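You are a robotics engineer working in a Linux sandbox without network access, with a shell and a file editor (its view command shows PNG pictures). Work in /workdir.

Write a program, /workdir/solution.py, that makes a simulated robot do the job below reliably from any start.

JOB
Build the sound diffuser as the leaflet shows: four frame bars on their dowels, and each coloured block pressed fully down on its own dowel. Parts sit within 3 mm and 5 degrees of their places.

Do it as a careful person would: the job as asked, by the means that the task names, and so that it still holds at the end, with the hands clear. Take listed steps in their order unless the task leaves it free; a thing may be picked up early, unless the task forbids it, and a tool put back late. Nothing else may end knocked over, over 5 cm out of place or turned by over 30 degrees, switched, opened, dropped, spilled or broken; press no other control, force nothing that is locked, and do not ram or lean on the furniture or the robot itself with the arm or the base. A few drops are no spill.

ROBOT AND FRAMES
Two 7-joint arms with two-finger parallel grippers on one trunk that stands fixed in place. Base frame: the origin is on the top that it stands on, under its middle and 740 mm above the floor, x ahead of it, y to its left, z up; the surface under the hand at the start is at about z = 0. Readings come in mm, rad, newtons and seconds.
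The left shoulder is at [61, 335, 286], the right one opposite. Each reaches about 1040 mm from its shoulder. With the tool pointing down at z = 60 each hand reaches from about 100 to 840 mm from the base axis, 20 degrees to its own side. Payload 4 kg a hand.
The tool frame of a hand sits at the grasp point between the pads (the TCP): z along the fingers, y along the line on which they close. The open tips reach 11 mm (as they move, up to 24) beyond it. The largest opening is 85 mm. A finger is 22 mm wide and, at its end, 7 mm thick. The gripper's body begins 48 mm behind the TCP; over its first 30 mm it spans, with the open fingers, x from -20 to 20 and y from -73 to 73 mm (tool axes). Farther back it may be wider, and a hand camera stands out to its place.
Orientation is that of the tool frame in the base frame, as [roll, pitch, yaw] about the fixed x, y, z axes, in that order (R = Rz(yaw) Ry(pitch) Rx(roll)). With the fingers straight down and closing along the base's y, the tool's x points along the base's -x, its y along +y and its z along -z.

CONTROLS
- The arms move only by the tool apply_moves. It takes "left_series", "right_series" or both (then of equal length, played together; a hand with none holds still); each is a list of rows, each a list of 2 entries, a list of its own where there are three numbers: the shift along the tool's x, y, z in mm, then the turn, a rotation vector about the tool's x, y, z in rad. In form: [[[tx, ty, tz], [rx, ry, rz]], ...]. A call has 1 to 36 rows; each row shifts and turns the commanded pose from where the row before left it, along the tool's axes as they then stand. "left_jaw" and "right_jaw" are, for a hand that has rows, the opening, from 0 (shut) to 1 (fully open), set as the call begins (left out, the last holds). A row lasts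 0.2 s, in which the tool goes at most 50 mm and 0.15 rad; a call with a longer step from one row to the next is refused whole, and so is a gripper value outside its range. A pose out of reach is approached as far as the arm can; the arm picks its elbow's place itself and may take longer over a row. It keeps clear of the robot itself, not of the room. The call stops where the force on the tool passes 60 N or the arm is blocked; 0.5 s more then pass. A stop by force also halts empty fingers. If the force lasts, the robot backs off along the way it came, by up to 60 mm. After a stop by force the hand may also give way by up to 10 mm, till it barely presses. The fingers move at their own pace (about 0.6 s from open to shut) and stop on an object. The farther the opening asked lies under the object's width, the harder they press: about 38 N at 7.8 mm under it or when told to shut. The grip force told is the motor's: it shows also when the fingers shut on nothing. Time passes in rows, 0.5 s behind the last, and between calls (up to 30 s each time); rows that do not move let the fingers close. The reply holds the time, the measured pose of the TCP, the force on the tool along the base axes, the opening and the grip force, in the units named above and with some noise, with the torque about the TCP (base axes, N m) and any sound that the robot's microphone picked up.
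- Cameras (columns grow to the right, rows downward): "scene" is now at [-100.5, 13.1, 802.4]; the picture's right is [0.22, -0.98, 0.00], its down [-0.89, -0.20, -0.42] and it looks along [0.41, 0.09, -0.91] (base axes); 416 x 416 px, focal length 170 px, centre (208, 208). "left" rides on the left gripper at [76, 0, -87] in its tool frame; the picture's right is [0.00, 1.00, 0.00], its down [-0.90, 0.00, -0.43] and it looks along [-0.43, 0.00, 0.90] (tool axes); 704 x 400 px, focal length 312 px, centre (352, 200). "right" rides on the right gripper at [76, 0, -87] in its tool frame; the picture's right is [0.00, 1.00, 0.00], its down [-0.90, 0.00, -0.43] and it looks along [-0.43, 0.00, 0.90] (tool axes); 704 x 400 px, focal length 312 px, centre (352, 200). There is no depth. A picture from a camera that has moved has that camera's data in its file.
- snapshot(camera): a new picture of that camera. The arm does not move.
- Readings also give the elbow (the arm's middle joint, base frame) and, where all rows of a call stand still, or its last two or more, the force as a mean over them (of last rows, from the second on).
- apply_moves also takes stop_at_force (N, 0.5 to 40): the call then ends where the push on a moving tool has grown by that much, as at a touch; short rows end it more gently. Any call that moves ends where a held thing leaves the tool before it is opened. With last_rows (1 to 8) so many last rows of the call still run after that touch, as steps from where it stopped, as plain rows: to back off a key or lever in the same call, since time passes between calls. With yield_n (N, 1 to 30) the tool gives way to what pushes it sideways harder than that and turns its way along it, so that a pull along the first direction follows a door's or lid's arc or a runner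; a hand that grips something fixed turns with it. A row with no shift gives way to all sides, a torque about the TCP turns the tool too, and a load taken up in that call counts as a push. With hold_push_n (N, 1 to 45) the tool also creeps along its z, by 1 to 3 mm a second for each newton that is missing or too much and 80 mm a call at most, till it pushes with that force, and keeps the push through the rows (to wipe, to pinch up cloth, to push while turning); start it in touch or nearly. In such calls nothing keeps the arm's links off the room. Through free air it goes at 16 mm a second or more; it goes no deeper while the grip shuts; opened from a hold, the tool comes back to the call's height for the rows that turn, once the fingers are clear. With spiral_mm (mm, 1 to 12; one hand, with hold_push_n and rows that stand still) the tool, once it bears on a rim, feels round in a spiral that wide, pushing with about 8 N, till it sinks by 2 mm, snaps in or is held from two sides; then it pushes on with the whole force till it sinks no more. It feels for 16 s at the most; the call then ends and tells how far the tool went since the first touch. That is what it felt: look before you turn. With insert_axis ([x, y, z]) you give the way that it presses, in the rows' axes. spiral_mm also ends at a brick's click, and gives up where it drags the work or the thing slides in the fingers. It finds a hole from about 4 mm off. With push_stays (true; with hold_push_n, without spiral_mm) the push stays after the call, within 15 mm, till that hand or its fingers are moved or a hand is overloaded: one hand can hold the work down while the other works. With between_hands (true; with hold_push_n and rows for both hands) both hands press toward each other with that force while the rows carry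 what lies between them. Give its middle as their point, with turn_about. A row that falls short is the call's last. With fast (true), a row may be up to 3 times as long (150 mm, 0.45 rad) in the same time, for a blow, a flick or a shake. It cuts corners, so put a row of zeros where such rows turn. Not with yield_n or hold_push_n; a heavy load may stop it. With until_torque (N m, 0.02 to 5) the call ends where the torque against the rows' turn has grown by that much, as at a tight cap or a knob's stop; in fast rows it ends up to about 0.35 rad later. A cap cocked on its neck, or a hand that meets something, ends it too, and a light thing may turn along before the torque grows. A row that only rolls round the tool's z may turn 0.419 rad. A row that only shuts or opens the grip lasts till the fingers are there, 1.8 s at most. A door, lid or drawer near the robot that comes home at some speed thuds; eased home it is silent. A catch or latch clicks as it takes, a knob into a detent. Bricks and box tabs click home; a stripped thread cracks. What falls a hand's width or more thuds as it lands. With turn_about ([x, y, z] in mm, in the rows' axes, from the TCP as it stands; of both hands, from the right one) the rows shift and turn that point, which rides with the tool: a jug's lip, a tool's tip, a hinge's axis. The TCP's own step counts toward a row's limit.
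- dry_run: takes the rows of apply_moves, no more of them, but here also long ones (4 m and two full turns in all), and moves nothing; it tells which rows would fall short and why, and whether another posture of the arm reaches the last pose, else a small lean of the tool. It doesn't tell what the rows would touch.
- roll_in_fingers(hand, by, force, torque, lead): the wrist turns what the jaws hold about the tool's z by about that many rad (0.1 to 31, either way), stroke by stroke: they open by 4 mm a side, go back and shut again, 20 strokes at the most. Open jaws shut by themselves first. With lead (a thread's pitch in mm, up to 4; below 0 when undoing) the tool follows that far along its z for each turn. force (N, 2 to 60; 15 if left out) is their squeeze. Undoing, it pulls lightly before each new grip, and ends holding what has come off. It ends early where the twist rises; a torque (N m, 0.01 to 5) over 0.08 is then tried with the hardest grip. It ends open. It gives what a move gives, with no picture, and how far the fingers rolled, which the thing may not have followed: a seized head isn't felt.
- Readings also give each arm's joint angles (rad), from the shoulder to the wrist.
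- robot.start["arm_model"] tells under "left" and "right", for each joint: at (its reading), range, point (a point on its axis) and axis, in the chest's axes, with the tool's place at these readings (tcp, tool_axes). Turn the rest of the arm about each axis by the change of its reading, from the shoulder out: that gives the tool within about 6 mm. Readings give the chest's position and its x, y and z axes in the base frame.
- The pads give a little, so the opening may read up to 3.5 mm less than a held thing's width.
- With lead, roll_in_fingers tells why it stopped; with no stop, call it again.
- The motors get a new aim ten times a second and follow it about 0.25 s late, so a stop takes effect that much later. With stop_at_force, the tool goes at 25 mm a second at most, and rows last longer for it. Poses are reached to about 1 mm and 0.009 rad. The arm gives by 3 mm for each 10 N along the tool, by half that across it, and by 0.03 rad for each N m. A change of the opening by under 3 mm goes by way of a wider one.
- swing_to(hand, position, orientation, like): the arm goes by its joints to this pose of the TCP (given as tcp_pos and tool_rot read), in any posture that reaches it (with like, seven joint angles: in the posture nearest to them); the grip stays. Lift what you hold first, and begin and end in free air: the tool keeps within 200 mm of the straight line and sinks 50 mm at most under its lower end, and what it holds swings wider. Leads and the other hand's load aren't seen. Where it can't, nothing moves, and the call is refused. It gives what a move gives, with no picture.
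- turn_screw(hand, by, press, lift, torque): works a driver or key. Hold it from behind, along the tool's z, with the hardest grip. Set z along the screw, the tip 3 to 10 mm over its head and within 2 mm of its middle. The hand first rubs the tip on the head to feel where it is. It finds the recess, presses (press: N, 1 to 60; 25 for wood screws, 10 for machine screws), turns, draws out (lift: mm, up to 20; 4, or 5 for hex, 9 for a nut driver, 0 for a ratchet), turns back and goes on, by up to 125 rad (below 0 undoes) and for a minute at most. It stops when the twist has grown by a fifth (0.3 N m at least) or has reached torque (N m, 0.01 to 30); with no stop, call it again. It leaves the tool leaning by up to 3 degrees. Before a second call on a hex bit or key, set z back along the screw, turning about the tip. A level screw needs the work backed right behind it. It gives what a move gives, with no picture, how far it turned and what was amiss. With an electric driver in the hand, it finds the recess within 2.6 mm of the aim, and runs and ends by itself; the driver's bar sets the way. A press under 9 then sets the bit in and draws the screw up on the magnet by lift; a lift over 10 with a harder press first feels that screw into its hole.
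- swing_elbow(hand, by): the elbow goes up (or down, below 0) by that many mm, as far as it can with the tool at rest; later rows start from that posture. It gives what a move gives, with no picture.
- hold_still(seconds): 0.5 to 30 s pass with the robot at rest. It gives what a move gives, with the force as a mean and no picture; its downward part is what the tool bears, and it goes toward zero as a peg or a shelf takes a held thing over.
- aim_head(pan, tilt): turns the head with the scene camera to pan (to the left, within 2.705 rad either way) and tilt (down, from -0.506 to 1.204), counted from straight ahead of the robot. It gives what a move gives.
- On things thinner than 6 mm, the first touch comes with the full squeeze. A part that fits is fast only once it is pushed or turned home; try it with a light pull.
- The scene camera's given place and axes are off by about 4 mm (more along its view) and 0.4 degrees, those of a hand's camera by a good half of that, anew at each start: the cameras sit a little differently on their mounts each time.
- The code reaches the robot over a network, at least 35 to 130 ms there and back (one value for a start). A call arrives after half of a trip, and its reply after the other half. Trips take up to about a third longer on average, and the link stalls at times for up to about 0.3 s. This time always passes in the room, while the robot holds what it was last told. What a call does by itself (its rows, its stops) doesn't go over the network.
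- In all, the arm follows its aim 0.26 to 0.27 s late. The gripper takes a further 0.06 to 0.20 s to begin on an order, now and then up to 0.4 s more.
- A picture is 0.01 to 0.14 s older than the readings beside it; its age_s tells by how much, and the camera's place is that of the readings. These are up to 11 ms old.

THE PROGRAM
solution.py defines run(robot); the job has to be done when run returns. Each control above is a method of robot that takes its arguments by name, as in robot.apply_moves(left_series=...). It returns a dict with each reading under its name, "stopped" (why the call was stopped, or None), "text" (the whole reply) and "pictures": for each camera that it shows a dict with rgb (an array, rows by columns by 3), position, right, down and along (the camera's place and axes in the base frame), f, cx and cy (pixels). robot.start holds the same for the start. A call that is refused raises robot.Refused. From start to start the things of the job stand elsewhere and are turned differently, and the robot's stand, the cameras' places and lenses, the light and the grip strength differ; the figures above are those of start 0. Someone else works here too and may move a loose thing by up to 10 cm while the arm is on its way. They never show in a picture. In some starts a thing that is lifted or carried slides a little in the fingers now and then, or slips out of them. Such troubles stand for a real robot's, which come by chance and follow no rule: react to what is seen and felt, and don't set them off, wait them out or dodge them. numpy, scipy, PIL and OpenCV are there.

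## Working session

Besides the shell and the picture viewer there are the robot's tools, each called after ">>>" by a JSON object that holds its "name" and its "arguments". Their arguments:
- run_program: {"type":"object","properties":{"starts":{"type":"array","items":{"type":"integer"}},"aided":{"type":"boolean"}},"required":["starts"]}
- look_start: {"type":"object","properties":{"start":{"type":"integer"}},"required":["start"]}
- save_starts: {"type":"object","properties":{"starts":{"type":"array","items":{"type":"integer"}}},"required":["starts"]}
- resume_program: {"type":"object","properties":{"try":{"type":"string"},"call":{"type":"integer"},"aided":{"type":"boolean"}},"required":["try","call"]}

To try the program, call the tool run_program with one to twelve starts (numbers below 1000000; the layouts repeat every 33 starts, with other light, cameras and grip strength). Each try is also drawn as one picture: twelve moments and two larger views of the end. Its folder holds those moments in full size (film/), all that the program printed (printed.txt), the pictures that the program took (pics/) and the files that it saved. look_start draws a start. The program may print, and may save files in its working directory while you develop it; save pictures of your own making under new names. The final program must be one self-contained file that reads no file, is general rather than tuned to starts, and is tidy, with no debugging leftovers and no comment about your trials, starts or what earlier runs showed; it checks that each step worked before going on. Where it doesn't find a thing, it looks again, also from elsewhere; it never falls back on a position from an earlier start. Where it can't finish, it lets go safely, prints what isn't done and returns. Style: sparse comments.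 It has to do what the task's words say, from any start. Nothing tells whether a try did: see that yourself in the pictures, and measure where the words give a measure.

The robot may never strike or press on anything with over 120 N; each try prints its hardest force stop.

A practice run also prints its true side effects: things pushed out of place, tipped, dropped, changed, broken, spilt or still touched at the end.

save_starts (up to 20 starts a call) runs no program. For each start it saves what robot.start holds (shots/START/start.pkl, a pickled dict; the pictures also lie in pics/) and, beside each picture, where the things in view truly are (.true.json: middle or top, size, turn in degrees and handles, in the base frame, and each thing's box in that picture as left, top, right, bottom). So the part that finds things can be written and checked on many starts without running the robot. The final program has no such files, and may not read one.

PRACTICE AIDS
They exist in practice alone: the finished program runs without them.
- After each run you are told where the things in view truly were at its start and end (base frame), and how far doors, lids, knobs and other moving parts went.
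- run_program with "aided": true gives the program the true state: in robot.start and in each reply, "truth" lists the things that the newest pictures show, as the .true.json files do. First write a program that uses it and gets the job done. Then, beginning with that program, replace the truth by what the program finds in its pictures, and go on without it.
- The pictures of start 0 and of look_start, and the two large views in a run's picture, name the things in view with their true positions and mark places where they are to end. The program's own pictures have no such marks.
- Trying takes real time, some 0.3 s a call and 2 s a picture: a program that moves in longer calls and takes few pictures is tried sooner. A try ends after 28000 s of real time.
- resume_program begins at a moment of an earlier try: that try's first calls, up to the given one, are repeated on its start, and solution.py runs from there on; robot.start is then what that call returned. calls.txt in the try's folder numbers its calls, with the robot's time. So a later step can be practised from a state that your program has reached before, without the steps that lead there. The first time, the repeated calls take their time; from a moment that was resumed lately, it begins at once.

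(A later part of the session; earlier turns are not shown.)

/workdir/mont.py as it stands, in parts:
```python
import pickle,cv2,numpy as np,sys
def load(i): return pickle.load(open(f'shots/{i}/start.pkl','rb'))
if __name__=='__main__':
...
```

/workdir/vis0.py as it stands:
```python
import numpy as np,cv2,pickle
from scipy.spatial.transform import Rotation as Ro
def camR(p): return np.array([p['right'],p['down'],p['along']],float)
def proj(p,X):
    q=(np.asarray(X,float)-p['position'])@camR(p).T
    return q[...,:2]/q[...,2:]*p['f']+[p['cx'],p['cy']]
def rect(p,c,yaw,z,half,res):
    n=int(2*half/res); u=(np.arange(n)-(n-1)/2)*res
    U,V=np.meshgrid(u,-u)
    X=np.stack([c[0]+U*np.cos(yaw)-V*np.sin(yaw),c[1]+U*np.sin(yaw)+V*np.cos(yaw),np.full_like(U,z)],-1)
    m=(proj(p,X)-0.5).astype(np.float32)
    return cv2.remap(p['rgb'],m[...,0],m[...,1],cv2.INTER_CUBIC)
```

```bash
cd /workdir; sed -n 6,200p runs/006_start0/printed.txt | grep -v "EX {'stops so far[^,]*, the hardest at .. N'}" | sed 's/\] \[[^]]*\] None/] /' | cut -c1-420 | head -82
```

```text
l [276.5  25.  170. ] err [ 0.7 -0.5  0.5]  [-0.8, 0.3, -0.1] [-0.01, -0.04, -0.05] 36.0 37.6
insert
l [276.5  25.   80. ] err [ 0.5  1.  -0.3]  [1.2, -0.5, 0.0] [-0.01, 0.01, 0.01] 36.0 37.8
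l [276.5  25.   70. ] err [0.1 0.7 0. ]  [0.3, -0.9, 1.0] [0.01, -0.03, 0.02] 36.0 37.7
l [276.5  25.   66. ] err [ 0.1 -0.  -0.1]  [-1.8, 0.2, -0.7] [-0.02, 0.01, -0.01] 36.0 37.8
l [276.5  25.   62. ] err [ 0.2 -0.  -0.1]  [0.3, -0.5, -0.1] [0.03, 0.02, 0.01] 36.0 37.7
   EX {'heard': 'snap'}
l [276.5  25.   58. ] err [-0.1 -0.1  2.8]  [-1.3, 1.9, 7.6] [0.2, -0.01, 0.03] 36.0 37.9
l [276.5  25.   60.8] err [-0.1 -0.1  0. ]  [-0.5, -0.5, 0.1] [0.17, -0.08, 0.04] 36.0 37.9
l [276.5  25.   60.8] err [-0.1 -0.1  0. ]  [-0.9, 0.6, -0.6] [-0.01, -0.02, -0.02] 46.8 0.0
l [276.5  25.  100. ] err [0.4 0.8 1.2]  [0.5, 0.1, 0.3] [0.01, 0.02, 0.0] 46.8 0.1
l [276.5  25.  100. ] err [-0.1  0.3  0.4]  [-0.1, 0.6, -0.5] [0.03, 0.01, -0.01] 0.0 28.7
press
l [276.5  25.   86. ] err [-0.1 -0.4  0.6]  [0.0, -0.1, 0.0] [0.0, 0.02, 0.03] 0.0 29.2
l [276.5  25.   84. ] err [-0.1 -0.2  0.5]  [0.0, -0.1, 0.3] [-0.01, 0.0, 0.02] 0.0 28.8
l [276.5  25.   82. ] err [ 0.  -0.1  0.4]  [0.0, 0.8, -0.2] [-0.02, 0.01, -0.01] 0.0 29.0
l [276.5  25.   80. ] err [-0.3 -0.3  0.6]  [-0.6, -1.0, 0.0] [-0.01, 0.01, 0.03] 0.0 29.3
l [276.5  25.   78. ] err [ 0.3 -0.3  0.7]  [1.1, -0.9, 1.7] [-0.03, -0.02, 0.03] 0.0 27.7
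l [276.5  25.   76. ] err [ 0.2 -0.3  2.7]  [-1.3, 1.2, 8.0] [0.04, 0.03, 0.01] 0.0 28.1
l [276.5  25.   74. ] err [ 0.2 -0.3  4.6]  [-1.7, 2.4, 13.7] [0.05, 0.1, 0.02] 0.0 27.9
l [276.5  25.   72. ] err [ 0.2 -0.3  6.6]  [-2.7, 3.4, 16.7] [0.12, 0.09, 0.03] 0.0 28.1
l [276.5  25.   70. ] err [ 0.2 -0.3  8.6]  [-2.5, 4.6, 22.5] [0.08, 0.11, 0.02] 0.0 27.6
l [276.5  25.   68. ] err [ 0.2 -0.4 10.6]  [-2.7, 4.0, 24.8] [0.11, 0.14, 0.06] 0.0 28.0
l [276.5  25.   66. ] err [ 0.2 -0.3 12.6]  [-3.0, 4.7, 28.2] [0.1, 0.18, 0.07] 0.0 27.8
l [276.5  25.   64. ] err [ 0.2 -0.4 14.6]  [-3.9, 5.8, 34.2] [0.2, 0.17, 0.03] 0.0 28.1
l [276.5  25.   62. ] err [ 0.2 -0.5 16.5]  [-4.3, 7.3, 39.4] [0.16, 0.23, 0.03] 0.0 27.9
l [276.5  25.   60. ] err [ 0.2 -0.5 18.5]  [-5.2, 8.8, 46.5] [0.2, 0.24, 0.06] 0.0 27.7
l [276.5  25.   58. ] err [ 0.3 -0.6 20.5]  [-5.8, 9.7, 50.7] [0.22, 0.32, 0.06] 0.0 28.0
   EX {'stops so far': '1, the hardest at 84 N', 'stopped in row 2 (left hand)': 'the force on the tool passed its limit at 84 N (the readings are from after the stop); the commanded pose is now the measured one'}
l [276.5  25.   56. ] err [-0.7 -0.2 24.9] [ 2.  2. -2.] stopped in row 2 (left hand): the force on the tool passed its limit at 84 N (the readings are from after the stop); the commanded pose is now the measured one [0.4, -1.1, 1.4] [0.06, 0.01, 0.03] 0.0 28.4
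   EX {'stops so far': '2, the hardest at 84 N', 'stopped in row 2 (left hand)': 'the force on the tool passed its limit at 70 N (the readings are from after the stop); the commanded pose is now the measured one'}
l [276.5  25.   54. ] err [-0.5 -0.9 25.1] [ 0. -1.  0.] stopped in row 2 (left hand): the force on the tool passed its limit at 70 N (the readings are from after the stop); the commanded pose is now the measured one [-0.6, 1.4, 4.8] [0.0, 0.07, 0.01] 0.0 28.1
   EX {'stops so far': '3, the hardest at 84 N', 'stopped in row 2 (left hand)': 'the force on the tool passed its limit at 70 N (the readings are from after the stop); the commanded pose is now the measured one'}
l [276.5  25.   52. ] err [-0.5 -0.9 27.1] [-0.  0.  1.] stopped in row 2 (left hand): the force on the tool passed its limit at 70 N (the readings are from after the stop); the commanded pose is now the measured one [0.0, -0.2, 5.5] [0.03, 0.07, -0.05] 0.0 27.6
   EX {'stops so far': '4, the hardest at 84 N', 'stopped in row 2 (left hand)': 'the force on the tool passed its limit at 78 N (the readings are from after the stop); the commanded pose is now the measured one'}
l [276.5  25.   50. ] err [-0.8 -1.  29.1] [-0.  2. -1.] stopped in row 2 (left hand): the force on the tool passed its limit at 78 N (the readings are from after the stop); the commanded pose is now the measured one [-1.7, 1.4, 6.9] [0.03, 0.07, 0.0] 0.0 27.3
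l [276.5  25.  180. ] err [ 0.3  1.  -1.4]  [0.4, -0.1, 0.7] [-0.04, 0.02, -0.03] 0.0 29.2
l [400. 330. 300.] err [-1.2  2.1 -2.6]  [0.2, 1.0, 0.9] [0.01, -0.03, 0.0] 85.1 0.0
r [ 399. -231.  200.] err [0.9 0.8 0.3]  [-0.1, -0.4, 0.2] [-0.04, -0.01, -0.01] 37.9 0.1
r [ 399. -231.   30.] err [ 0.5 -0.2  0.1]  [-0.5, 0.2, 0.1] [0.01, 0.01, 0.0] 37.9 0.0
r [ 399. -231.   30.] err [ 0.6 -0.3  0.2]  [0.7, -0.4, -0.1] [0.0, -0.03, 0.0] 17.9 37.9
r [ 399. -231.  200.] err [ 0.5 -0.4  0.1]  [0.2, -0.4, -0.5] [0.0, -0.01, 0.03] 17.9 38.2
r [230.3  -4.7 200. ] err [-0.2 -0.   0.7]  [0.1, -0.1, -0.6] [-0.01, 0.01, -0.04] 17.9 37.7
r [230.3  -4.7  80. ] err [-0.4 -1.2  0.2]  [0.2, -0.1, 0.2] [0.0, -0.03, 0.04] 17.9 37.8
insert bar
r [230.3  -4.7  62. ] err [-0.1 -1.2 -0.1]  [-0.1, 0.1, 0.4] [0.03, -0.03, 0.0] 17.9 37.9
r [230.3  -4.7  60. ] err [ 0.1 -0.1  0.1]  [0.6, -0.2, 0.2] [0.0, -0.03, -0.02] 17.9 37.7
r [230.3  -4.7  58. ] err [0.7 0.1 1.4]  [0.9, -0.8, 3.1] [0.0, 0.09, -0.01] 17.9 37.4
r [230.3  -4.7  56. ] err [ 0.6 -0.2  0.4]  [3.2, 0.9, 0.3] [0.0, -0.08, -0.04] 17.9 37.5
r [230.3  -4.7  54. ] err [ 0.5 -0.2  0.9]  [2.9, 0.4, 0.8] [0.0, -0.06, 0.03] 17.9 37.4
r [230.3  -4.7  52. ] err [ 0.5 -0.2  0.9]  [2.7, -0.1, 0.6] [-0.01, -0.09, 0.0] 17.9 38.0
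r [230.3  -4.7  50. ] err [ 0.5 -0.2  0.7]  [3.0, 0.1, 1.5] [-0.04, -0.01, 0.03] 17.9 37.9
r [230.3  -4.7  48. ] err [ 0.6 -0.1  2.2]  [3.2, 0.3, 4.3] [-0.05, 0.13, 0.0] 17.9 38.3
r [230.3  -4.7  46. ] err [ 0.7 -0.3  4.3]  [2.3, -1.5, 10.0] [-0.1, 0.22, 0.01] 17.9 37.5
r [230.3  -4.7  44. ] err [ 0.7 -0.2  6.3]  [2.4, -3.0, 16.4] [-0.1, 0.23, 0.01] 17.9 37.2
r [230.3  -4.7  42. ] err [ 0.6 -0.2  8.3]  [2.5, -2.6, 18.8] [-0.1, 0.21, -0.02] 17.9 37.6
r [230.3  -4.7  40. ] err [ 0.6 -0.2 10.2]  [1.5, -4.1, 23.1] [-0.1, 0.16, 0.01] 17.9 37.8
r [230.3  -4.7  38. ] err [ 0.5 -0.1 12.2]  [1.0, -4.4, 27.5] [-0.14, 0.07, -0.03] 17.9 38.1
r [230.3  -4.7  36. ] err [ 0.4 -0.  13.4]  [0.5, -5.7, 33.1] [-0.16, -0.03, -0.08] 17.9 37.8
r [230.3  -4.7  34. ] err [ 0.5 -0.  12.5]  [0.0, -5.8, 32.4] [-0.19, -0.01, -0.06] 17.9 37.7
r [230.3  -4.7  46.5] err [-0.5 -0.4  0.3]  [2.2, -0.1, 1.0] [-0.02, -0.14, -0.02] 17.9 37.7
r [230.3  -4.7  46.5] err [-0.9 -0.6  0.2]  [-1.0, 0.4, -0.6] [-0.01, 0.04, -0.02] 26.6 0.1
r [230.3  -4.7  80. ] err [-0.9 -0.6  0.9]  [-0.3, 0.0, 0.3] [0.01, -0.02, 0.01] 26.6 0.1
r [230.3  -4.7  80. ] err [-0.9 -1.   0.5]  [0.1, 0.3, -0.1] [-0.01, 0.02, 0.02] 0.0 30.3
press bar
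r [230.3  -4.7  66. ] err [-0.9 -0.3  0.8]  [0.6, 0.3, -0.9] [0.02, 0.02, -0.02] 0.0 30.4
r [230.3  -4.7  64. ] err [-0.5 -0.2  0.5]  [0.3, -0.5, -0.1] [0.02, -0.03, 0.02] 0.0 30.6
r [230.3  -4.7  62. ] err [-0.5 -0.4  0.3]  [0.7, 0.6, 0.1] [0.02, 0.03, 0.01] 0.0 30.3
r [230.3  -4.7  60. ] err [-0.1 -0.1  1.8]  [0.2, -0.2, 4.8] [0.01, 0.01, 0.0] 0.0 28.2
r [230.3  -4.7  58. ] err [-0.1 -0.1  3.8]  [0.9, -2.4, 10.3] [-0.09, 0.02, 0.04] 0.0 27.7
r [230.3  -4.7  56. ] err [-0.2 -0.2  5.6]  [0.7, -2.7, 13.7] [-0.04, 0.05, -0.01] 0.0 27.5
r [230.3  -4.7  54. ] err [-0.2 -0.2  7.6]  [-0.5, -5.1, 19.2] [-0.07, 0.12, -0.05] 0.0 27.7
r [230.3  -4.7  52. ] err [-0.2 -0.2  9.6]  [0.0, -5.8, 25.5] [-0.12, 0.07, -0.03] 0.0 28.6
r [230.3  -4.7  50. ] err [-0.2 -0.2 11.6]  [-1.7, -5.4, 28.2] [-0.15, 0.11, -0.01] 0.0 28.6
r [230.3  -4.7  48. ] err [-0.2 -0.1 13.6]  [-2.2, -7.1, 34.1] [-0.14, 0.08, 0.01] 0.0 27.8
r [230.3  -4.7  46. ] err [-0.2 -0.1 15.5]  [-2.2, -7.2, 38.7] [-0.15, 0.12, -0.13] 0.0 28.2
r [230.3  -4.7  44. ] err [-0.2 -0.1 17.5]  [-2.3, -8.7, 44.6] [-0.22, 0.13, -0.06] 0.0 28.1
r [230.3  -4.7  42. ] err [-0.2 -0.  19.5]  [-2.8, -10.3, 49.3] [-0.24, 0.15, -0.05] 0.0 27.5
r [230.3  -4.7  40. ] err [-0.2 -0.  21.5]  [-3.2, -10.7, 53.4] [-0.27, 0.2, -0.09] 0.0 27.7
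r [230.3  -4.7 180. ] err [ -0.4  -0.4 -22.7]  [0.5, -0.5, -0.5] [0.0, 0.07, 0.01] 0.0 29.9
r [ 330. -250.  300.] err [ 0.9 -1.1  2.1]  [0.6, -0.1, -0.9] [0.0, 0.0, 0.02] 85.4 0.0
l [330.  60. 300.] err [-0.4  0.3  0.3]  [-0.7, -0.1, -0.1] [-0.01, 0.01, 0.01] 85.1 0.0
```

```bash
cd /workdir; grep -n -A1 heard runs/005_start0/printed.txt; grep -c heard runs/006_start0/printed.txt; python3 - <<'E'
from vis0 import *
S=pickle.load(open('runs/006_start0/shots.pkl','rb'))
ims=[p['rgb'] for p in S]
cv2.imwrite('tmp/m2.png',np.vstack([np.hstack(ims[i:i+2]) for i in (0,2,4,6)])[...,::-1])
out=[]
for p in S[-3:]:
    t,R=p['other']
    # plane through the left tool axis, facing the right camera
    a=R[:,0] if abs(R[0,0])>.7 else R[:,1]
    res=.4;u=np.arange(-110,130,res);v=np.arange(-260,40,res)
    U,V=np.meshgrid(u,v);X=t+U[...,None]*a+V[...,None]*R[:,2]
    m=(proj(p,X)-.5).astype(np.float32);im=cv2.remap(p['rgb'],m[...,0],m[...,1],cv2.INTER_CUBIC)
    im=(255*(im/255.)**.6).astype(np.uint8)
    for g in range(-100,130,20):cv2.line(im,(int((g+110)/res),0),(int((g+110)/res),999),(255,0,0) if g==0 else (0,160,0),1)
    for g in range(-240,40,20):cv2.line(im,(0,int((g+260)/res)),(999,int((g+260)/res)),(255,0,0) if g==0 else (0,160,0),1)
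    out.append(im);print(R.T@(p['position']-t))
cv2.imwrite('tmp/m.png',np.hstack(out)[...,::-1])
E
```

```text
31:   EX {'left_mean force': [0.02, 1.17, 5.34], 'right_mean force': [-0.13, 0.07, 0.15], 'heard': 'snap'}
32-l [276.5  25.   64. ] err [ 0.  -0.3  1.8] [-0. -7. -5.] None [-0.2, 1.2, 4.8] [0.06, -0.15, -0.01] 36.1 37.6
1
[   5.61310162 -267.70577368   -1.82532962]
[   5.39492149 -267.51333054   -2.02553789]
[-267.62531967   -5.04431487   -2.84484811]
```

View /workdir/tmp/m2.png

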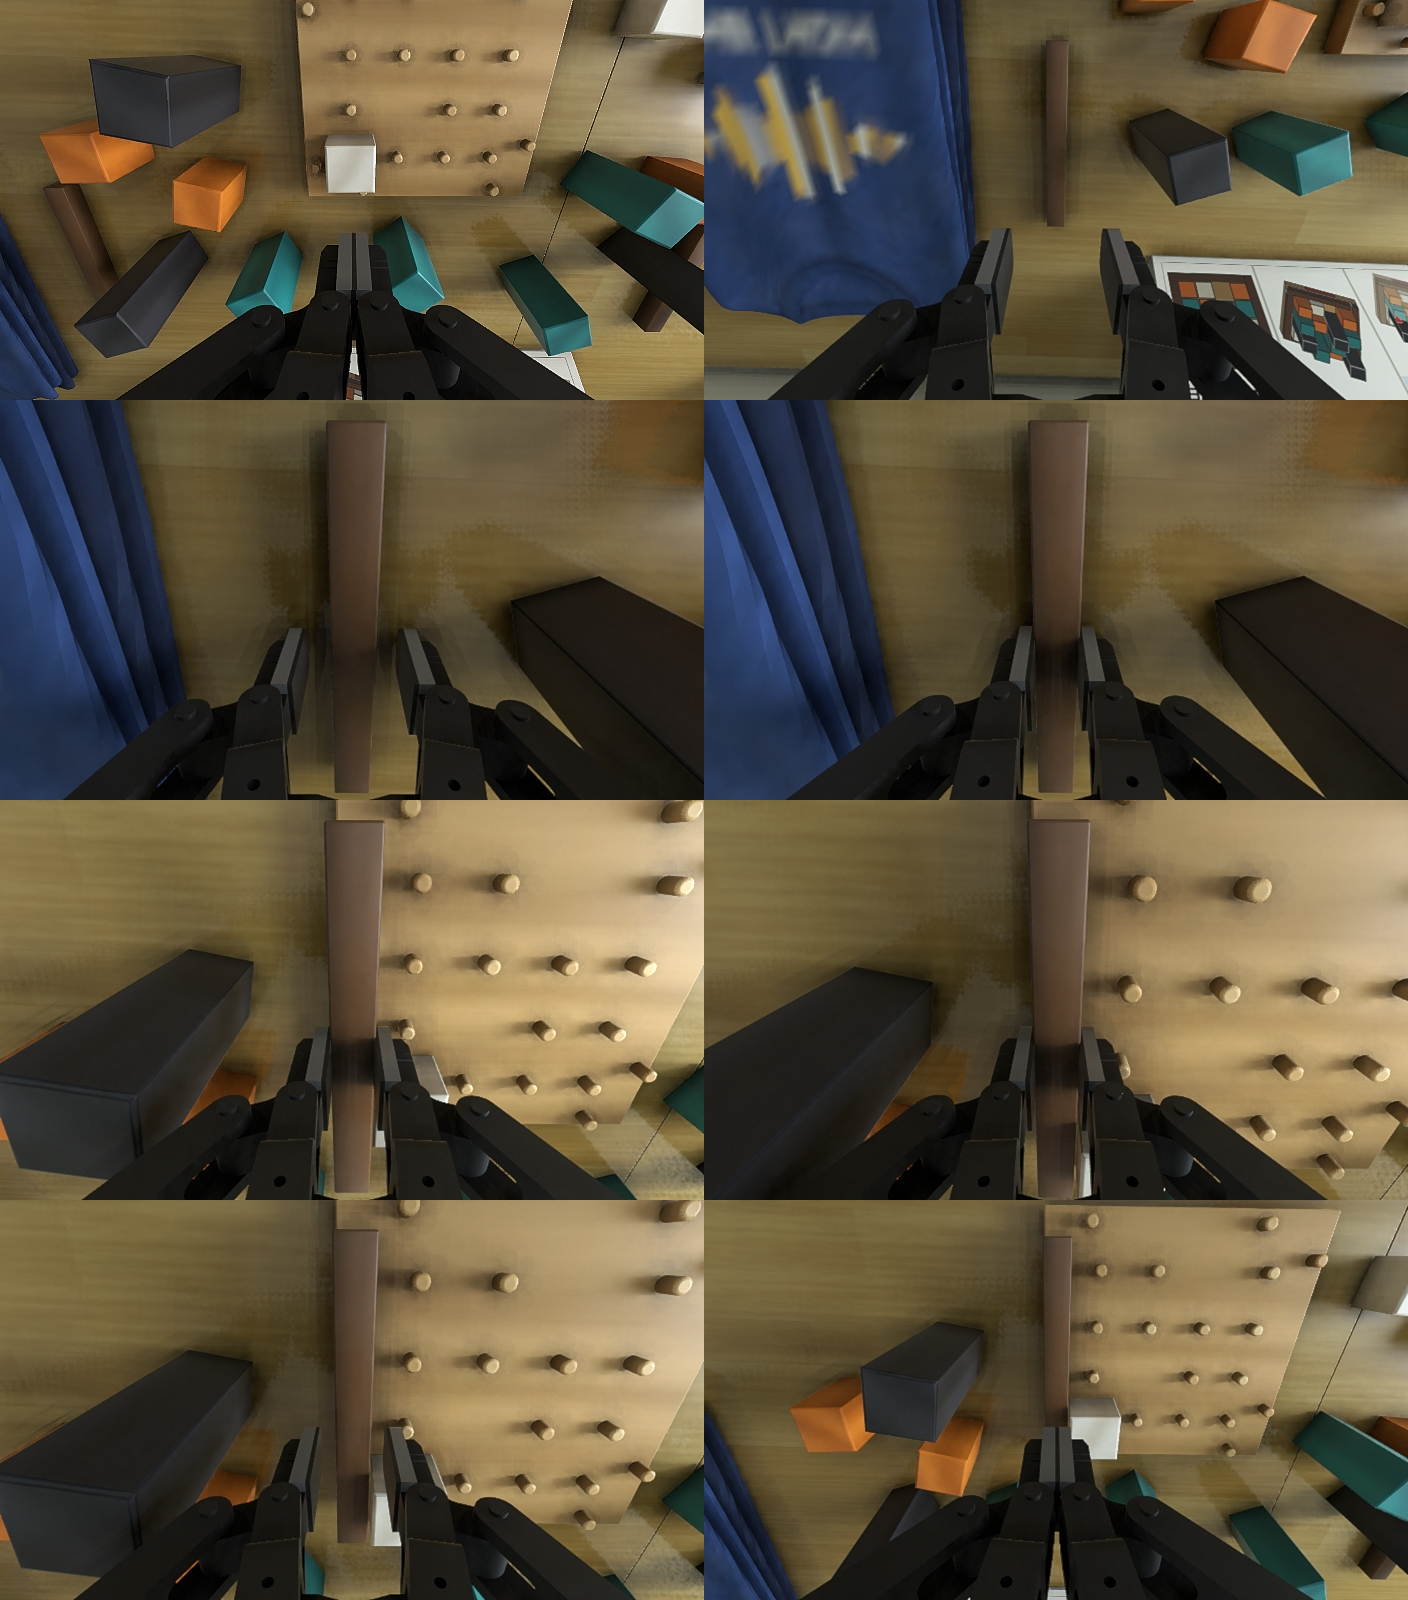

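View /workdir/tmp/m.png

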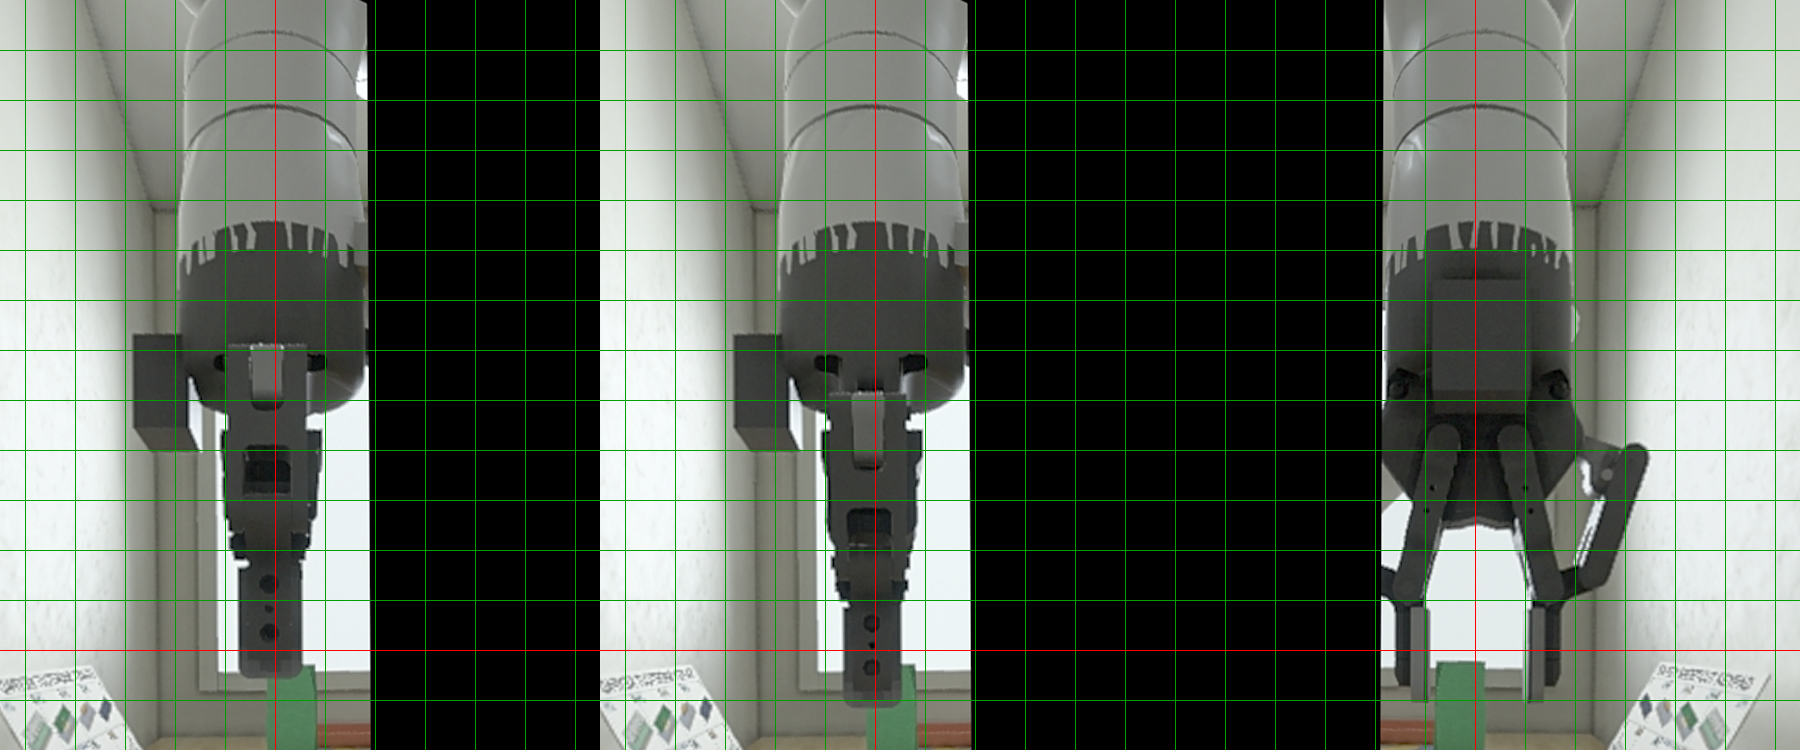

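```bash
cd /workdir; cat > truth0.py <<'E'
import json,pickle,numpy as np
def things(i):
    out={}
    for c in('scene','left','right'):
        for t in json.load(open(f'/workdir/shots/{i}/pics/000_{c}.true.json'))['things']:
            out[(t['name'],tuple(t['centre']))]=t
    return list(out.values())
E
python3 - <<'E'
from truth0 import *
from vis0 import *
im=np.full((700,1500,3),255,np.uint8)
P=lambda p:(int(750-p[1]),int(620-p[0]))
col={'whi':(150,150,150),'ora':(0,120,255),'tea':(150,150,0),'bla':(0,0,0),'fra':(30,50,110),'dif':(100,200,230)}
for i in range(33):
    for t in things(i):
        cv2.polylines(im,[np.array([P(q) for q in cv2.boxPoints((t['centre'][:2],t['size'][:2],t['yaw']))])],True,col[t['name'][:3]],1)
for c in((60,330),(60,-330),(-20,0)):cv2.circle(im,P(c),46,(0,0,255),2)
for x in range(0,601,100):cv2.line(im,P((x,-700)),P((x,700)),(200,255,200),1)
for y in range(-700,701,100):cv2.line(im,P((0,y)),P((600,y)),(200,255,200),1)
cv2.imwrite('tmp/m.png',im)
out=[]
for i in range(0,33):
    s=pickle.load(open(f'shots/{i}/start.pkl','rb'))
    p=s['pictures']['scene']
    x=np.arange(750,-150,-5.);y=np.arange(850,-850,-5.)
    Y,X=np.meshgrid(y,x);m=(proj(p,np.stack([X,Y,0*X],-1))-.5).astype(np.float32)
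    r=cv2.remap(p['rgb'],m[...,0],m[...,1],cv2.INTER_CUBIC)
    cv2.line(r,(0,50),(340,50),(255,0,0),1);cv2.putText(r,str(i),(2,175),0,.5,(255,255,0))
    out.append(r)
out+=[out[0]*0]*2
cv2.imwrite('tmp/m2.png',np.vstack([np.hstack(out[i:i+5]) for i in range(0,35,5)])[...,::-1])
print([len(things(i)) for i in range(33)])
print([pickle.load(open(f'shots/{i}/start.pkl','rb'))['pictures']['left']['f'] for i in range(33)])
E
```

```text
[16, 16, 16, 16, 16, 16, 16, 16, 16, 16, 16, 16, 16, 16, 16, 16, 16, 16, 16, 16, 16, 16, 16, 16, 16, 16, 16, 16, 16, 16, 16, 16, 16]
[312.4, 312.4, 312.4, 312.4, 312.4, 312.4, 312.4, 312.4, 312.4, 312.4, 312.4, 312.4, 312.4, 312.4, 312.4, 312.4, 312.4, 312.4, 312.4, 312.4, 312.4, 312.4, 312.4, 312.4, 312.4, 312.4, 312.4, 312.4, 312.4, 312.4, 312.4, 312.4, 312.4]
```

View /workdir/tmp/m.png

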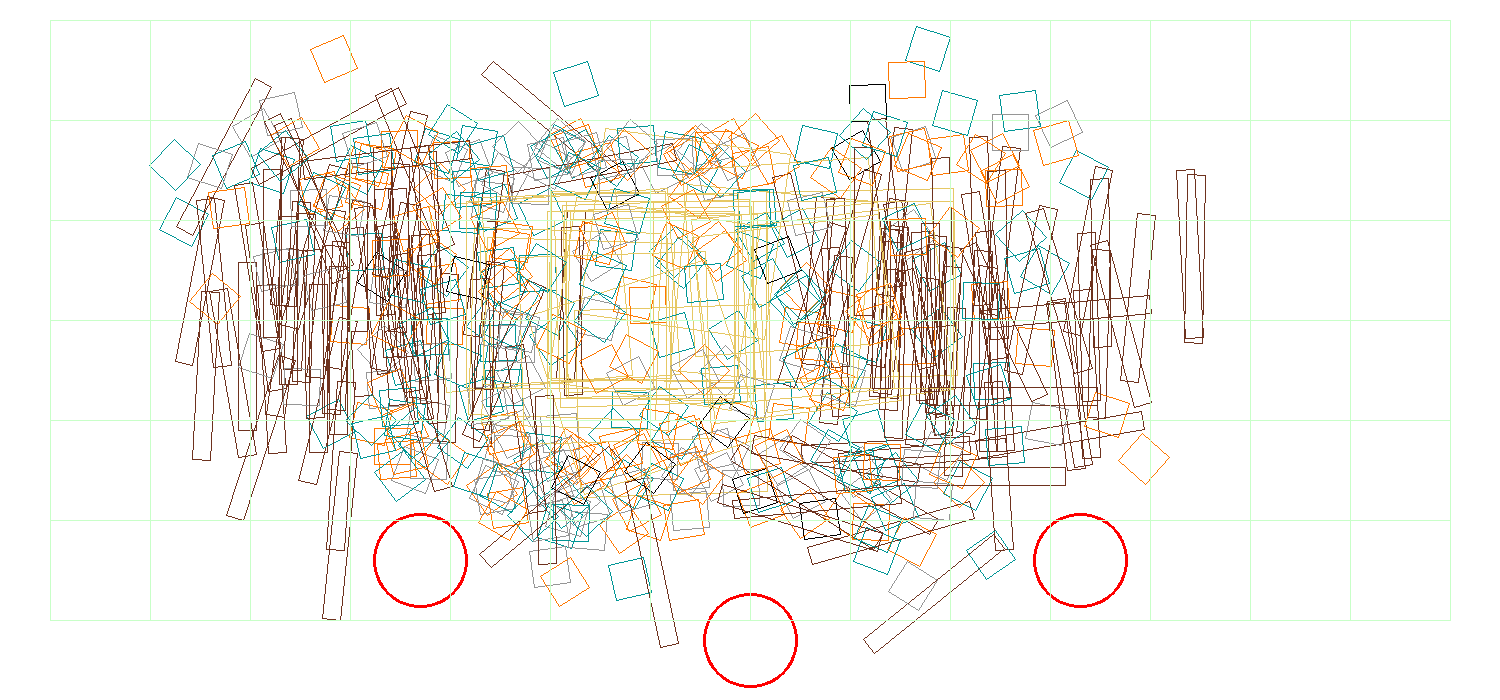

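View /workdir/tmp/m2.png

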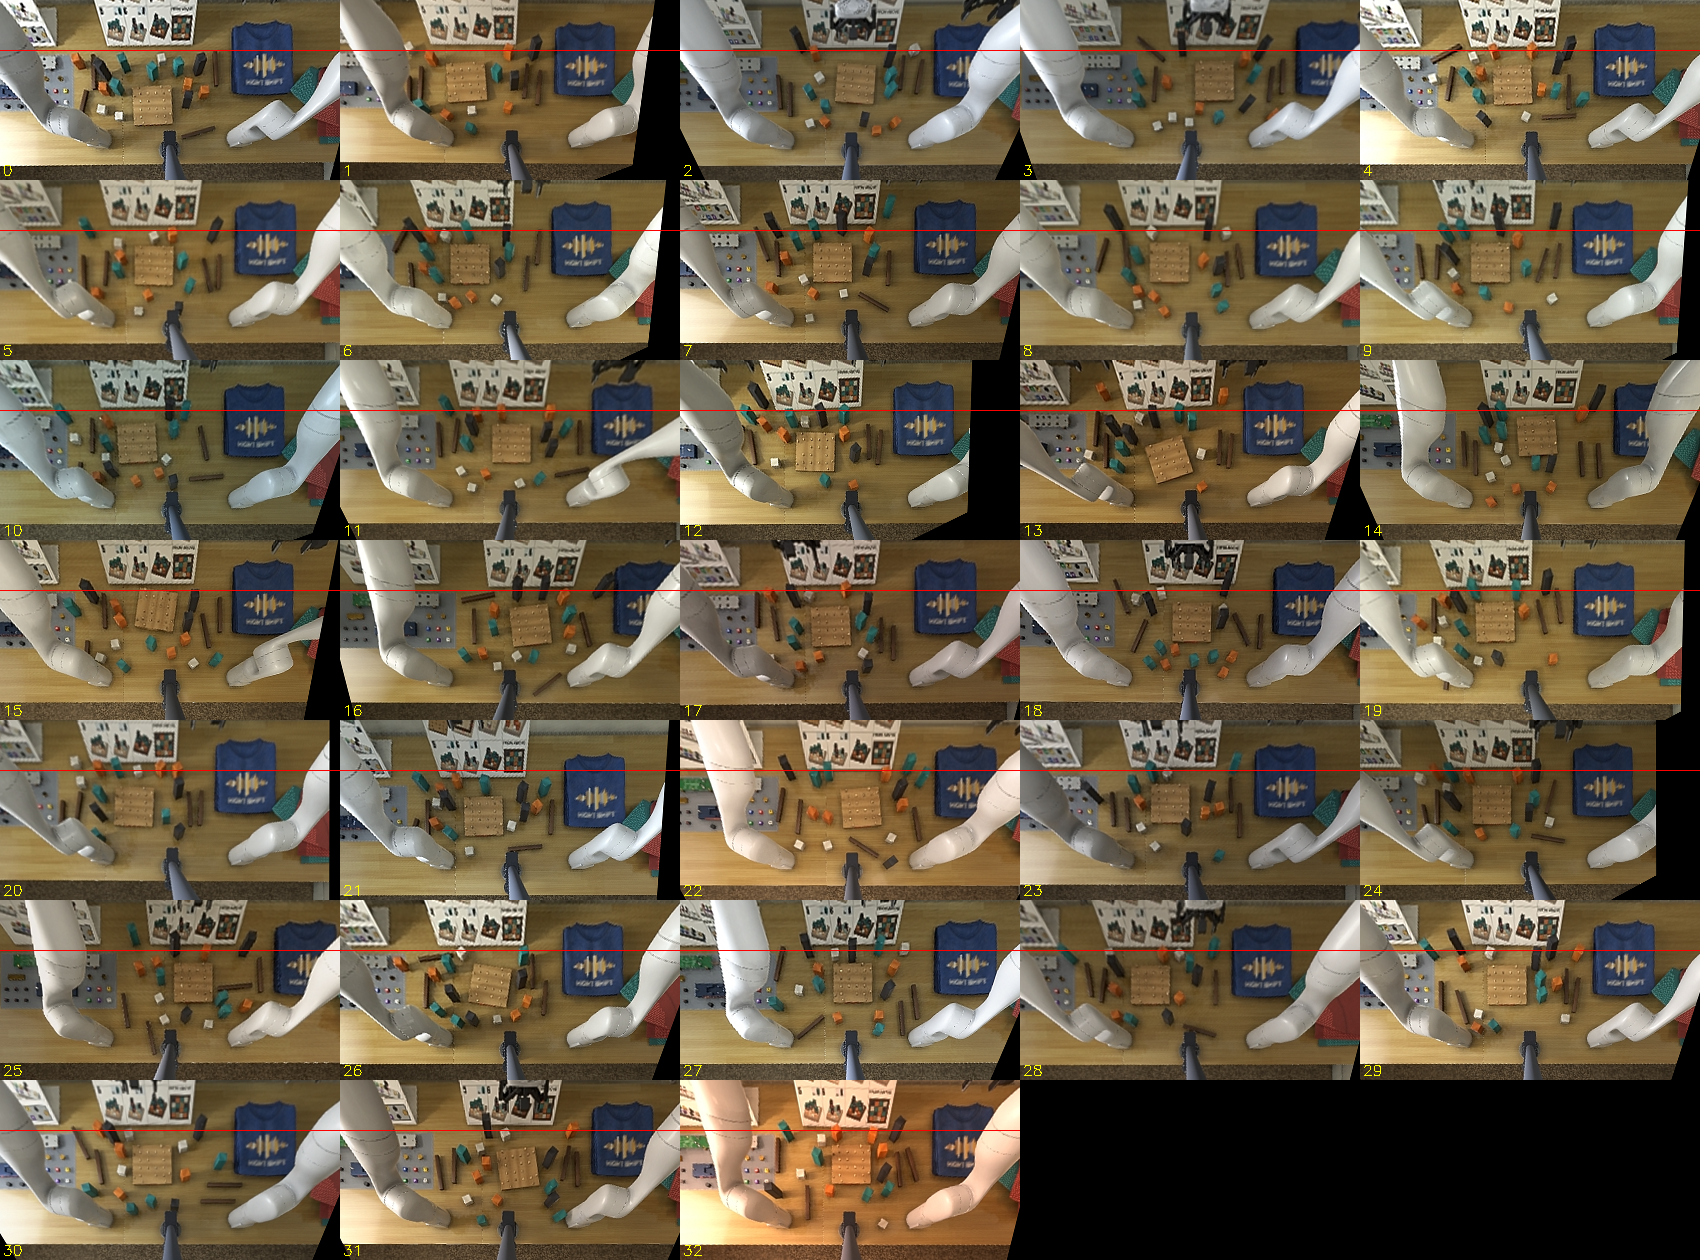

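```bash
cd /workdir; python3 - <<'E'
from vis0 import *
np.set_printoptions(precision=2,suppress=True,linewidth=170)
for h in('left','right'):
    A=[]
    for i in range(33):
        s=pickle.load(open(f'shots/{i}/start.pkl','rb'));p=s['pictures'][h]
        R=Ro.from_euler('xyz',s[h+'_tool_rot']).as_matrix()
        C=camR(p)@R
        A.append([*(R.T@(p['position']-s[h+'_tcp_pos'])),1000*np.arcsin(-C[2,0]),1000*C[2,1],1000*C[0,0],1000*(s[h+'_tool_rot'][2]%(2*np.pi)-np.pi)])
    A=np.array(A);print(A.mean(0),A.std(0));print(A[:6])
E
cat > lib1.py <<'E'
import numpy as np, math, pickle
from scipy.spatial.transform import Rotation as Ro
def rotm(r): return Ro.from_euler('xyz',r).as_matrix()
def down(yaw,tilt=0.0):
    return Ro.from_euler('z',yaw).as_matrix()@Ro.from_euler('y',tilt).as_matrix()@np.diag([-1.,1,-1])
class B:
    def __init__(s,robot):
        s.r=robot; s.st=robot.start; s.shots=[]; s.log=open('log.txt','w')
        s.cmd={h:np.array([*s.st[h+'_tcp_pos'],0,0]) for h in('left','right')}
    def pose(s,h): return np.array(s.st[h+'_tcp_pos'],float),rotm(s.st[h+'_tool_rot'])
    def rows(s,a,b,step=48):
        n=max(1,math.ceil(max(np.linalg.norm((b-a)[:3])/step,np.linalg.norm((b-a)[3:])/.145)))
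        W=np.linspace(a,b,n+1);out=[]
        for u,v in zip(W,W[1:]):
            Q=down(*u[3:]);out.append([(Q.T@(v-u)[:3]).tolist(),Ro.from_matrix(Q.T@down(*v[3:])).as_rotvec().tolist()])
        return out
    def go(s,h,p1,yaw=None,tilt=0,jaw=None,step=48,still=0,**k):
        b=np.array([*p1,s.cmd[h][3] if yaw is None else yaw,tilt],float)
        rows=s.rows(s.cmd[h],b,step)+[[[0,0,0],[0,0,0]]]*still
        while rows:
            a={h+'_series':rows[:36]};rows=rows[36:]
            if jaw is not None:a[h+'_jaw']=jaw
            s.st=s.r.apply_moves(**a,**k)
            ex={k:v for k,v in s.st.items() if k not in s.r.start and 'joints allow' not in k and 'mean force' not in k and k!='truth'}
            if ex:print('   EX',ex,file=s.log)
            if s.st['stopped']:break
        p,R=s.pose(h)
        s.cmd[h]=b
        if s.st['stopped'] or 'short' in s.st['text']:
            y=math.atan2(-R[0,1],R[1,1]);y+=2*np.pi*round((b[3]-y)/2/np.pi)
            s.cmd[h]=np.array([*p,y,math.asin(-R[:,2]@[np.cos(y),np.sin(y),0])])
        print(h[0],np.round(b,2),'err',np.round(p-b[:3],1),np.round(1000*Ro.from_matrix(R@down(*b[3:]).T).as_rotvec()),s.st[h+'_wrist_force'],s.st[h+'_moment'],s.st[h+'_width'],s.st[h+'_joint angles'],s.st[h+'_elbow'][2],file=s.log,flush=True)
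        return s.st
    def snap(s,h,tag=''):
        r=s.r.snapshot(camera=h); p=r['pictures'][h]; p['hand']=h; p['truth']=r.get('truth'); p['tag']=tag
        p['state']={k:v for k,v in s.st.items() if k not in('pictures','truth','text')}
        s.shots.append(p); return p
    def save(s): pickle.dump(dict(shots=s.shots,start=s.r.start),open('shots.pkl','wb'))
np.set_printoptions(suppress=True)
E
cat lib1.py > solution.py; cat >> solution.py <<'E'
def run(robot):
    b=B(robot)
    tr=robot.start['truth']; tr=tr['things'] if isinstance(tr,dict) else tr
    c=[t for t in tr if 'board' in t['name']][0]['centre']
    for h in b.cmd: b.go(h,[*b.cmd[h][:2],340])
    b.go('right',[300,-560,340],-1.2)
    for h,sg,Y in(('left',1,(400,130)),('right',-1,(-280,-20))):
        b.go(h,[400,Y[0],340],.6*sg,0);b.snap(h,'survey')
        b.go(h,[360,Y[0],340],.6*sg,.43);b.snap(h,'survey')
        b.go(h,[340,Y[1],340],0,.43);b.snap(h,'survey')
        b.go(h,[420,Y[1],340],0,0);b.snap(h,'survey')
        for yaw,z in((.3,200),(1.7,170),(3.1,200)):
            yaw*=sg
            b.go(h,[c[0]+20*np.cos(yaw),c[1]+20*np.sin(yaw),z],yaw);b.snap(h,'cal')
        b.go(h,[330,c[1],340],1.2*sg)
        b.go(h,[300,560*sg,340],1.2*sg)
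    b.save()
E
```

```text
[ 75.81  -0.03 -86.59 444.93   0.08   0.32   0.39] [0.9  0.67 0.17 0.9  1.21 1.15 0.9 ]
[[ 74.7    0.01 -86.4  444.71   0.11  -0.09   0.59]
 [ 75.3    0.69 -86.2  445.16   0.12   1.39  -0.59]
 [ 76.2    0.99 -86.5  444.71   0.38  -0.19   1.59]
 [ 77.1    0.17 -86.7  444.16   2.15   1.31   1.59]
 [ 77.1   -0.58 -86.7  443.61   1.34   0.71  -0.41]
 [ 76.8    0.1  -86.5  445.82  -0.69  -0.29   0.59]]
[ 75.69   0.01 -88.43 444.9    0.04   0.08   0.22] [0.15 0.22 0.26 1.07 0.98 1.13 0.71]
[[ 75.52  -0.29 -88.35 443.71  -0.18  -0.01  -0.59]
 [ 75.81  -0.08 -88.98 444.49   0.04   0.61  -0.41]
 [ 75.8    0.27 -88.6  445.27  -0.31  -0.41   0.41]
 [ 75.4   -0.21 -88.7  444.49   1.78   1.01   0.59]
 [ 75.82   0.01 -88.75 442.38   1.41   0.6   -0.41]
 [ 75.6    0.28 -88.2  445.27  -0.72  -0.89   0.59]]
```

>>> {"name": "run_program", "arguments": {"starts": [1,3], "aided": true}}

```text
start 1: the program ran to its end; ended at 47 s after 35 calls; force stops 0; side effects: none; picture: runs/007_start1/film.png
truly, at the start (base frame, mm): diffuser back board middle [329.0, 219.0, 15.0], turned -85.0 degrees; frame bar middle [322.0, 446.0, 9.0], turned 178.0 degrees; frame bar middle [339.0, -68.0, 9.0], turned 175.0 degrees; frame bar middle [274.0, 503.0, 9.0], turned -180.0 degrees; frame bar middle [307.0, -134.0, 9.0], turned 176.0 degrees; white block middle [187.0, 190.0, 18.0], turned 94.0 degrees; white block middle [487.0, 493.0, 18.0], turned -59.0 degrees; orange block middle [199.0, 16.0, 30.0], turned -18.0 degrees; orange block middle [161.0, 307.0, 30.0], turned 145.0 degrees; orange block middle [466.0, 16.0, 30.0], turned -26.0 degrees; orange block middle [432.0, 383.0, 30.0], turned -101.0 degrees; teal block middle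 [94.0, 190.0, 43.0], turned -109.0 degrees; teal block middle [196.0, 419.0, 43.0], turned 118.0 degrees; teal block middle [357.0, 69.0, 43.0], turned 51.0 degrees; teal block middle [398.0, 566.0, 43.0], turned 152.0 degrees; black block middle [465.0, -106.0, 55.0], turned -60.0 degrees
truly, at the end (base frame, mm): diffuser back board middle [329.0, 219.0, 15.0], turned -85.0 degrees; frame bar middle [322.0, 446.0, 9.0], turned 178.0 degrees; frame bar middle [339.0, -68.0, 9.0], turned 175.0 degrees; frame bar middle [274.0, 503.0, 9.0], turned -180.0 degrees; frame bar middle [307.0, -134.0, 9.0], turned 176.0 degrees; white block middle [129.0, 530.0, 18.0], turned 151.0 degrees; white block middle [187.0, 190.0, 18.0], turned 94.0 degrees; white block middle [487.0, 493.0, 18.0], turned -59.0 degrees; orange block middle [199.0, 16.0, 30.0], turned -18.0 degrees; orange block middle [161.0, 307.0, 30.0], turned 145.0 degrees; orange block middle [466.0, 16.0, 30.0], turned -26.0 degrees; orange block middle [432.0, 383.0, 30.0], turned -101.0 degrees; teal block middle [94.0, 190.0, 43.0], turned -109.0 degrees; teal block middle [196.0, 419.0, 43.0], turned 118.0 degrees; teal block middle [357.0, 69.0, 43.0], turned 51.0 degrees; teal block middle [398.0, 566.0, 43.0], turned 152.0 degrees

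start 3: the program ran to its end; ended at 48 s after 35 calls; force stops 0; side effects: none; picture: runs/007_start3/film.png
truly, at the start (base frame, mm): diffuser back board middle [336.0, -112.0, 15.0], turned -89.0 degrees; frame bar middle [325.0, 179.0, 9.0], turned 176.0 degrees; frame bar middle [322.0, -388.0, 9.0], turned 174.0 degrees; frame bar middle [498.0, 198.0, 9.0], turned 50.0 degrees; frame bar middle [361.0, -445.0, 9.0], turned 179.0 degrees; white block middle [115.0, 162.0, 18.0], turned -161.0 degrees; white block middle [132.0, 9.0, 18.0], turned 1.0 degrees; white block middle [159.0, 90.0, 18.0], turned -91.0 degrees; orange block middle [161.0, -394.0, 30.0], turned -42.0 degrees; orange block middle [196.0, -39.0, 30.0], turned 82.0 degrees; orange block middle [432.0, -254.0, 30.0], turned 91.0 degrees; orange block middle [322.0, 115.0, 30.0], turned 77.0 degrees; teal block middle [151.0, -128.0, 43.0], turned -70.0 degrees; teal block middle [232.0, 246.0, 43.0], turned -89.0 degrees; teal block middle [350.0, -295.0, 43.0], turned 150.0 degrees; teal block middle [338.0, 246.0, 43.0], turned 24.0 degrees
truly, at the end (base frame, mm): diffuser back board middle [336.0, -112.0, 15.0], turned -89.0 degrees; frame bar middle [325.0, 179.0, 9.0], turned 176.0 degrees; frame bar middle [322.0, -388.0, 9.0], turned 174.0 degrees; frame bar middle [498.0, 198.0, 9.0], turned 50.0 degrees; frame bar middle [361.0, -445.0, 9.0], turned 179.0 degrees; white block middle [115.0, 162.0, 18.0], turned -161.0 degrees; white block middle [132.0, 9.0, 18.0], turned 1.0 degrees; white block middle [159.0, 90.0, 18.0], turned -91.0 degrees; orange block middle [161.0, -394.0, 30.0], turned -42.0 degrees; orange block middle [196.0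, -39.0, 30.0], turned 82.0 degrees; orange block middle [432.0, -254.0, 30.0], turned 91.0 degrees; orange block middle [322.0, 115.0, 30.0], turned 77.0 degrees; teal block middle [151.0, -128.0, 43.0], turned -70.0 degrees; teal block middle [232.0, 246.0, 43.0], turned -89.0 degrees; teal block middle [350.0, -295.0, 43.0], turned 150.0 degrees; teal block middle [338.0, 246.0, 43.0], turned 24.0 degrees
```

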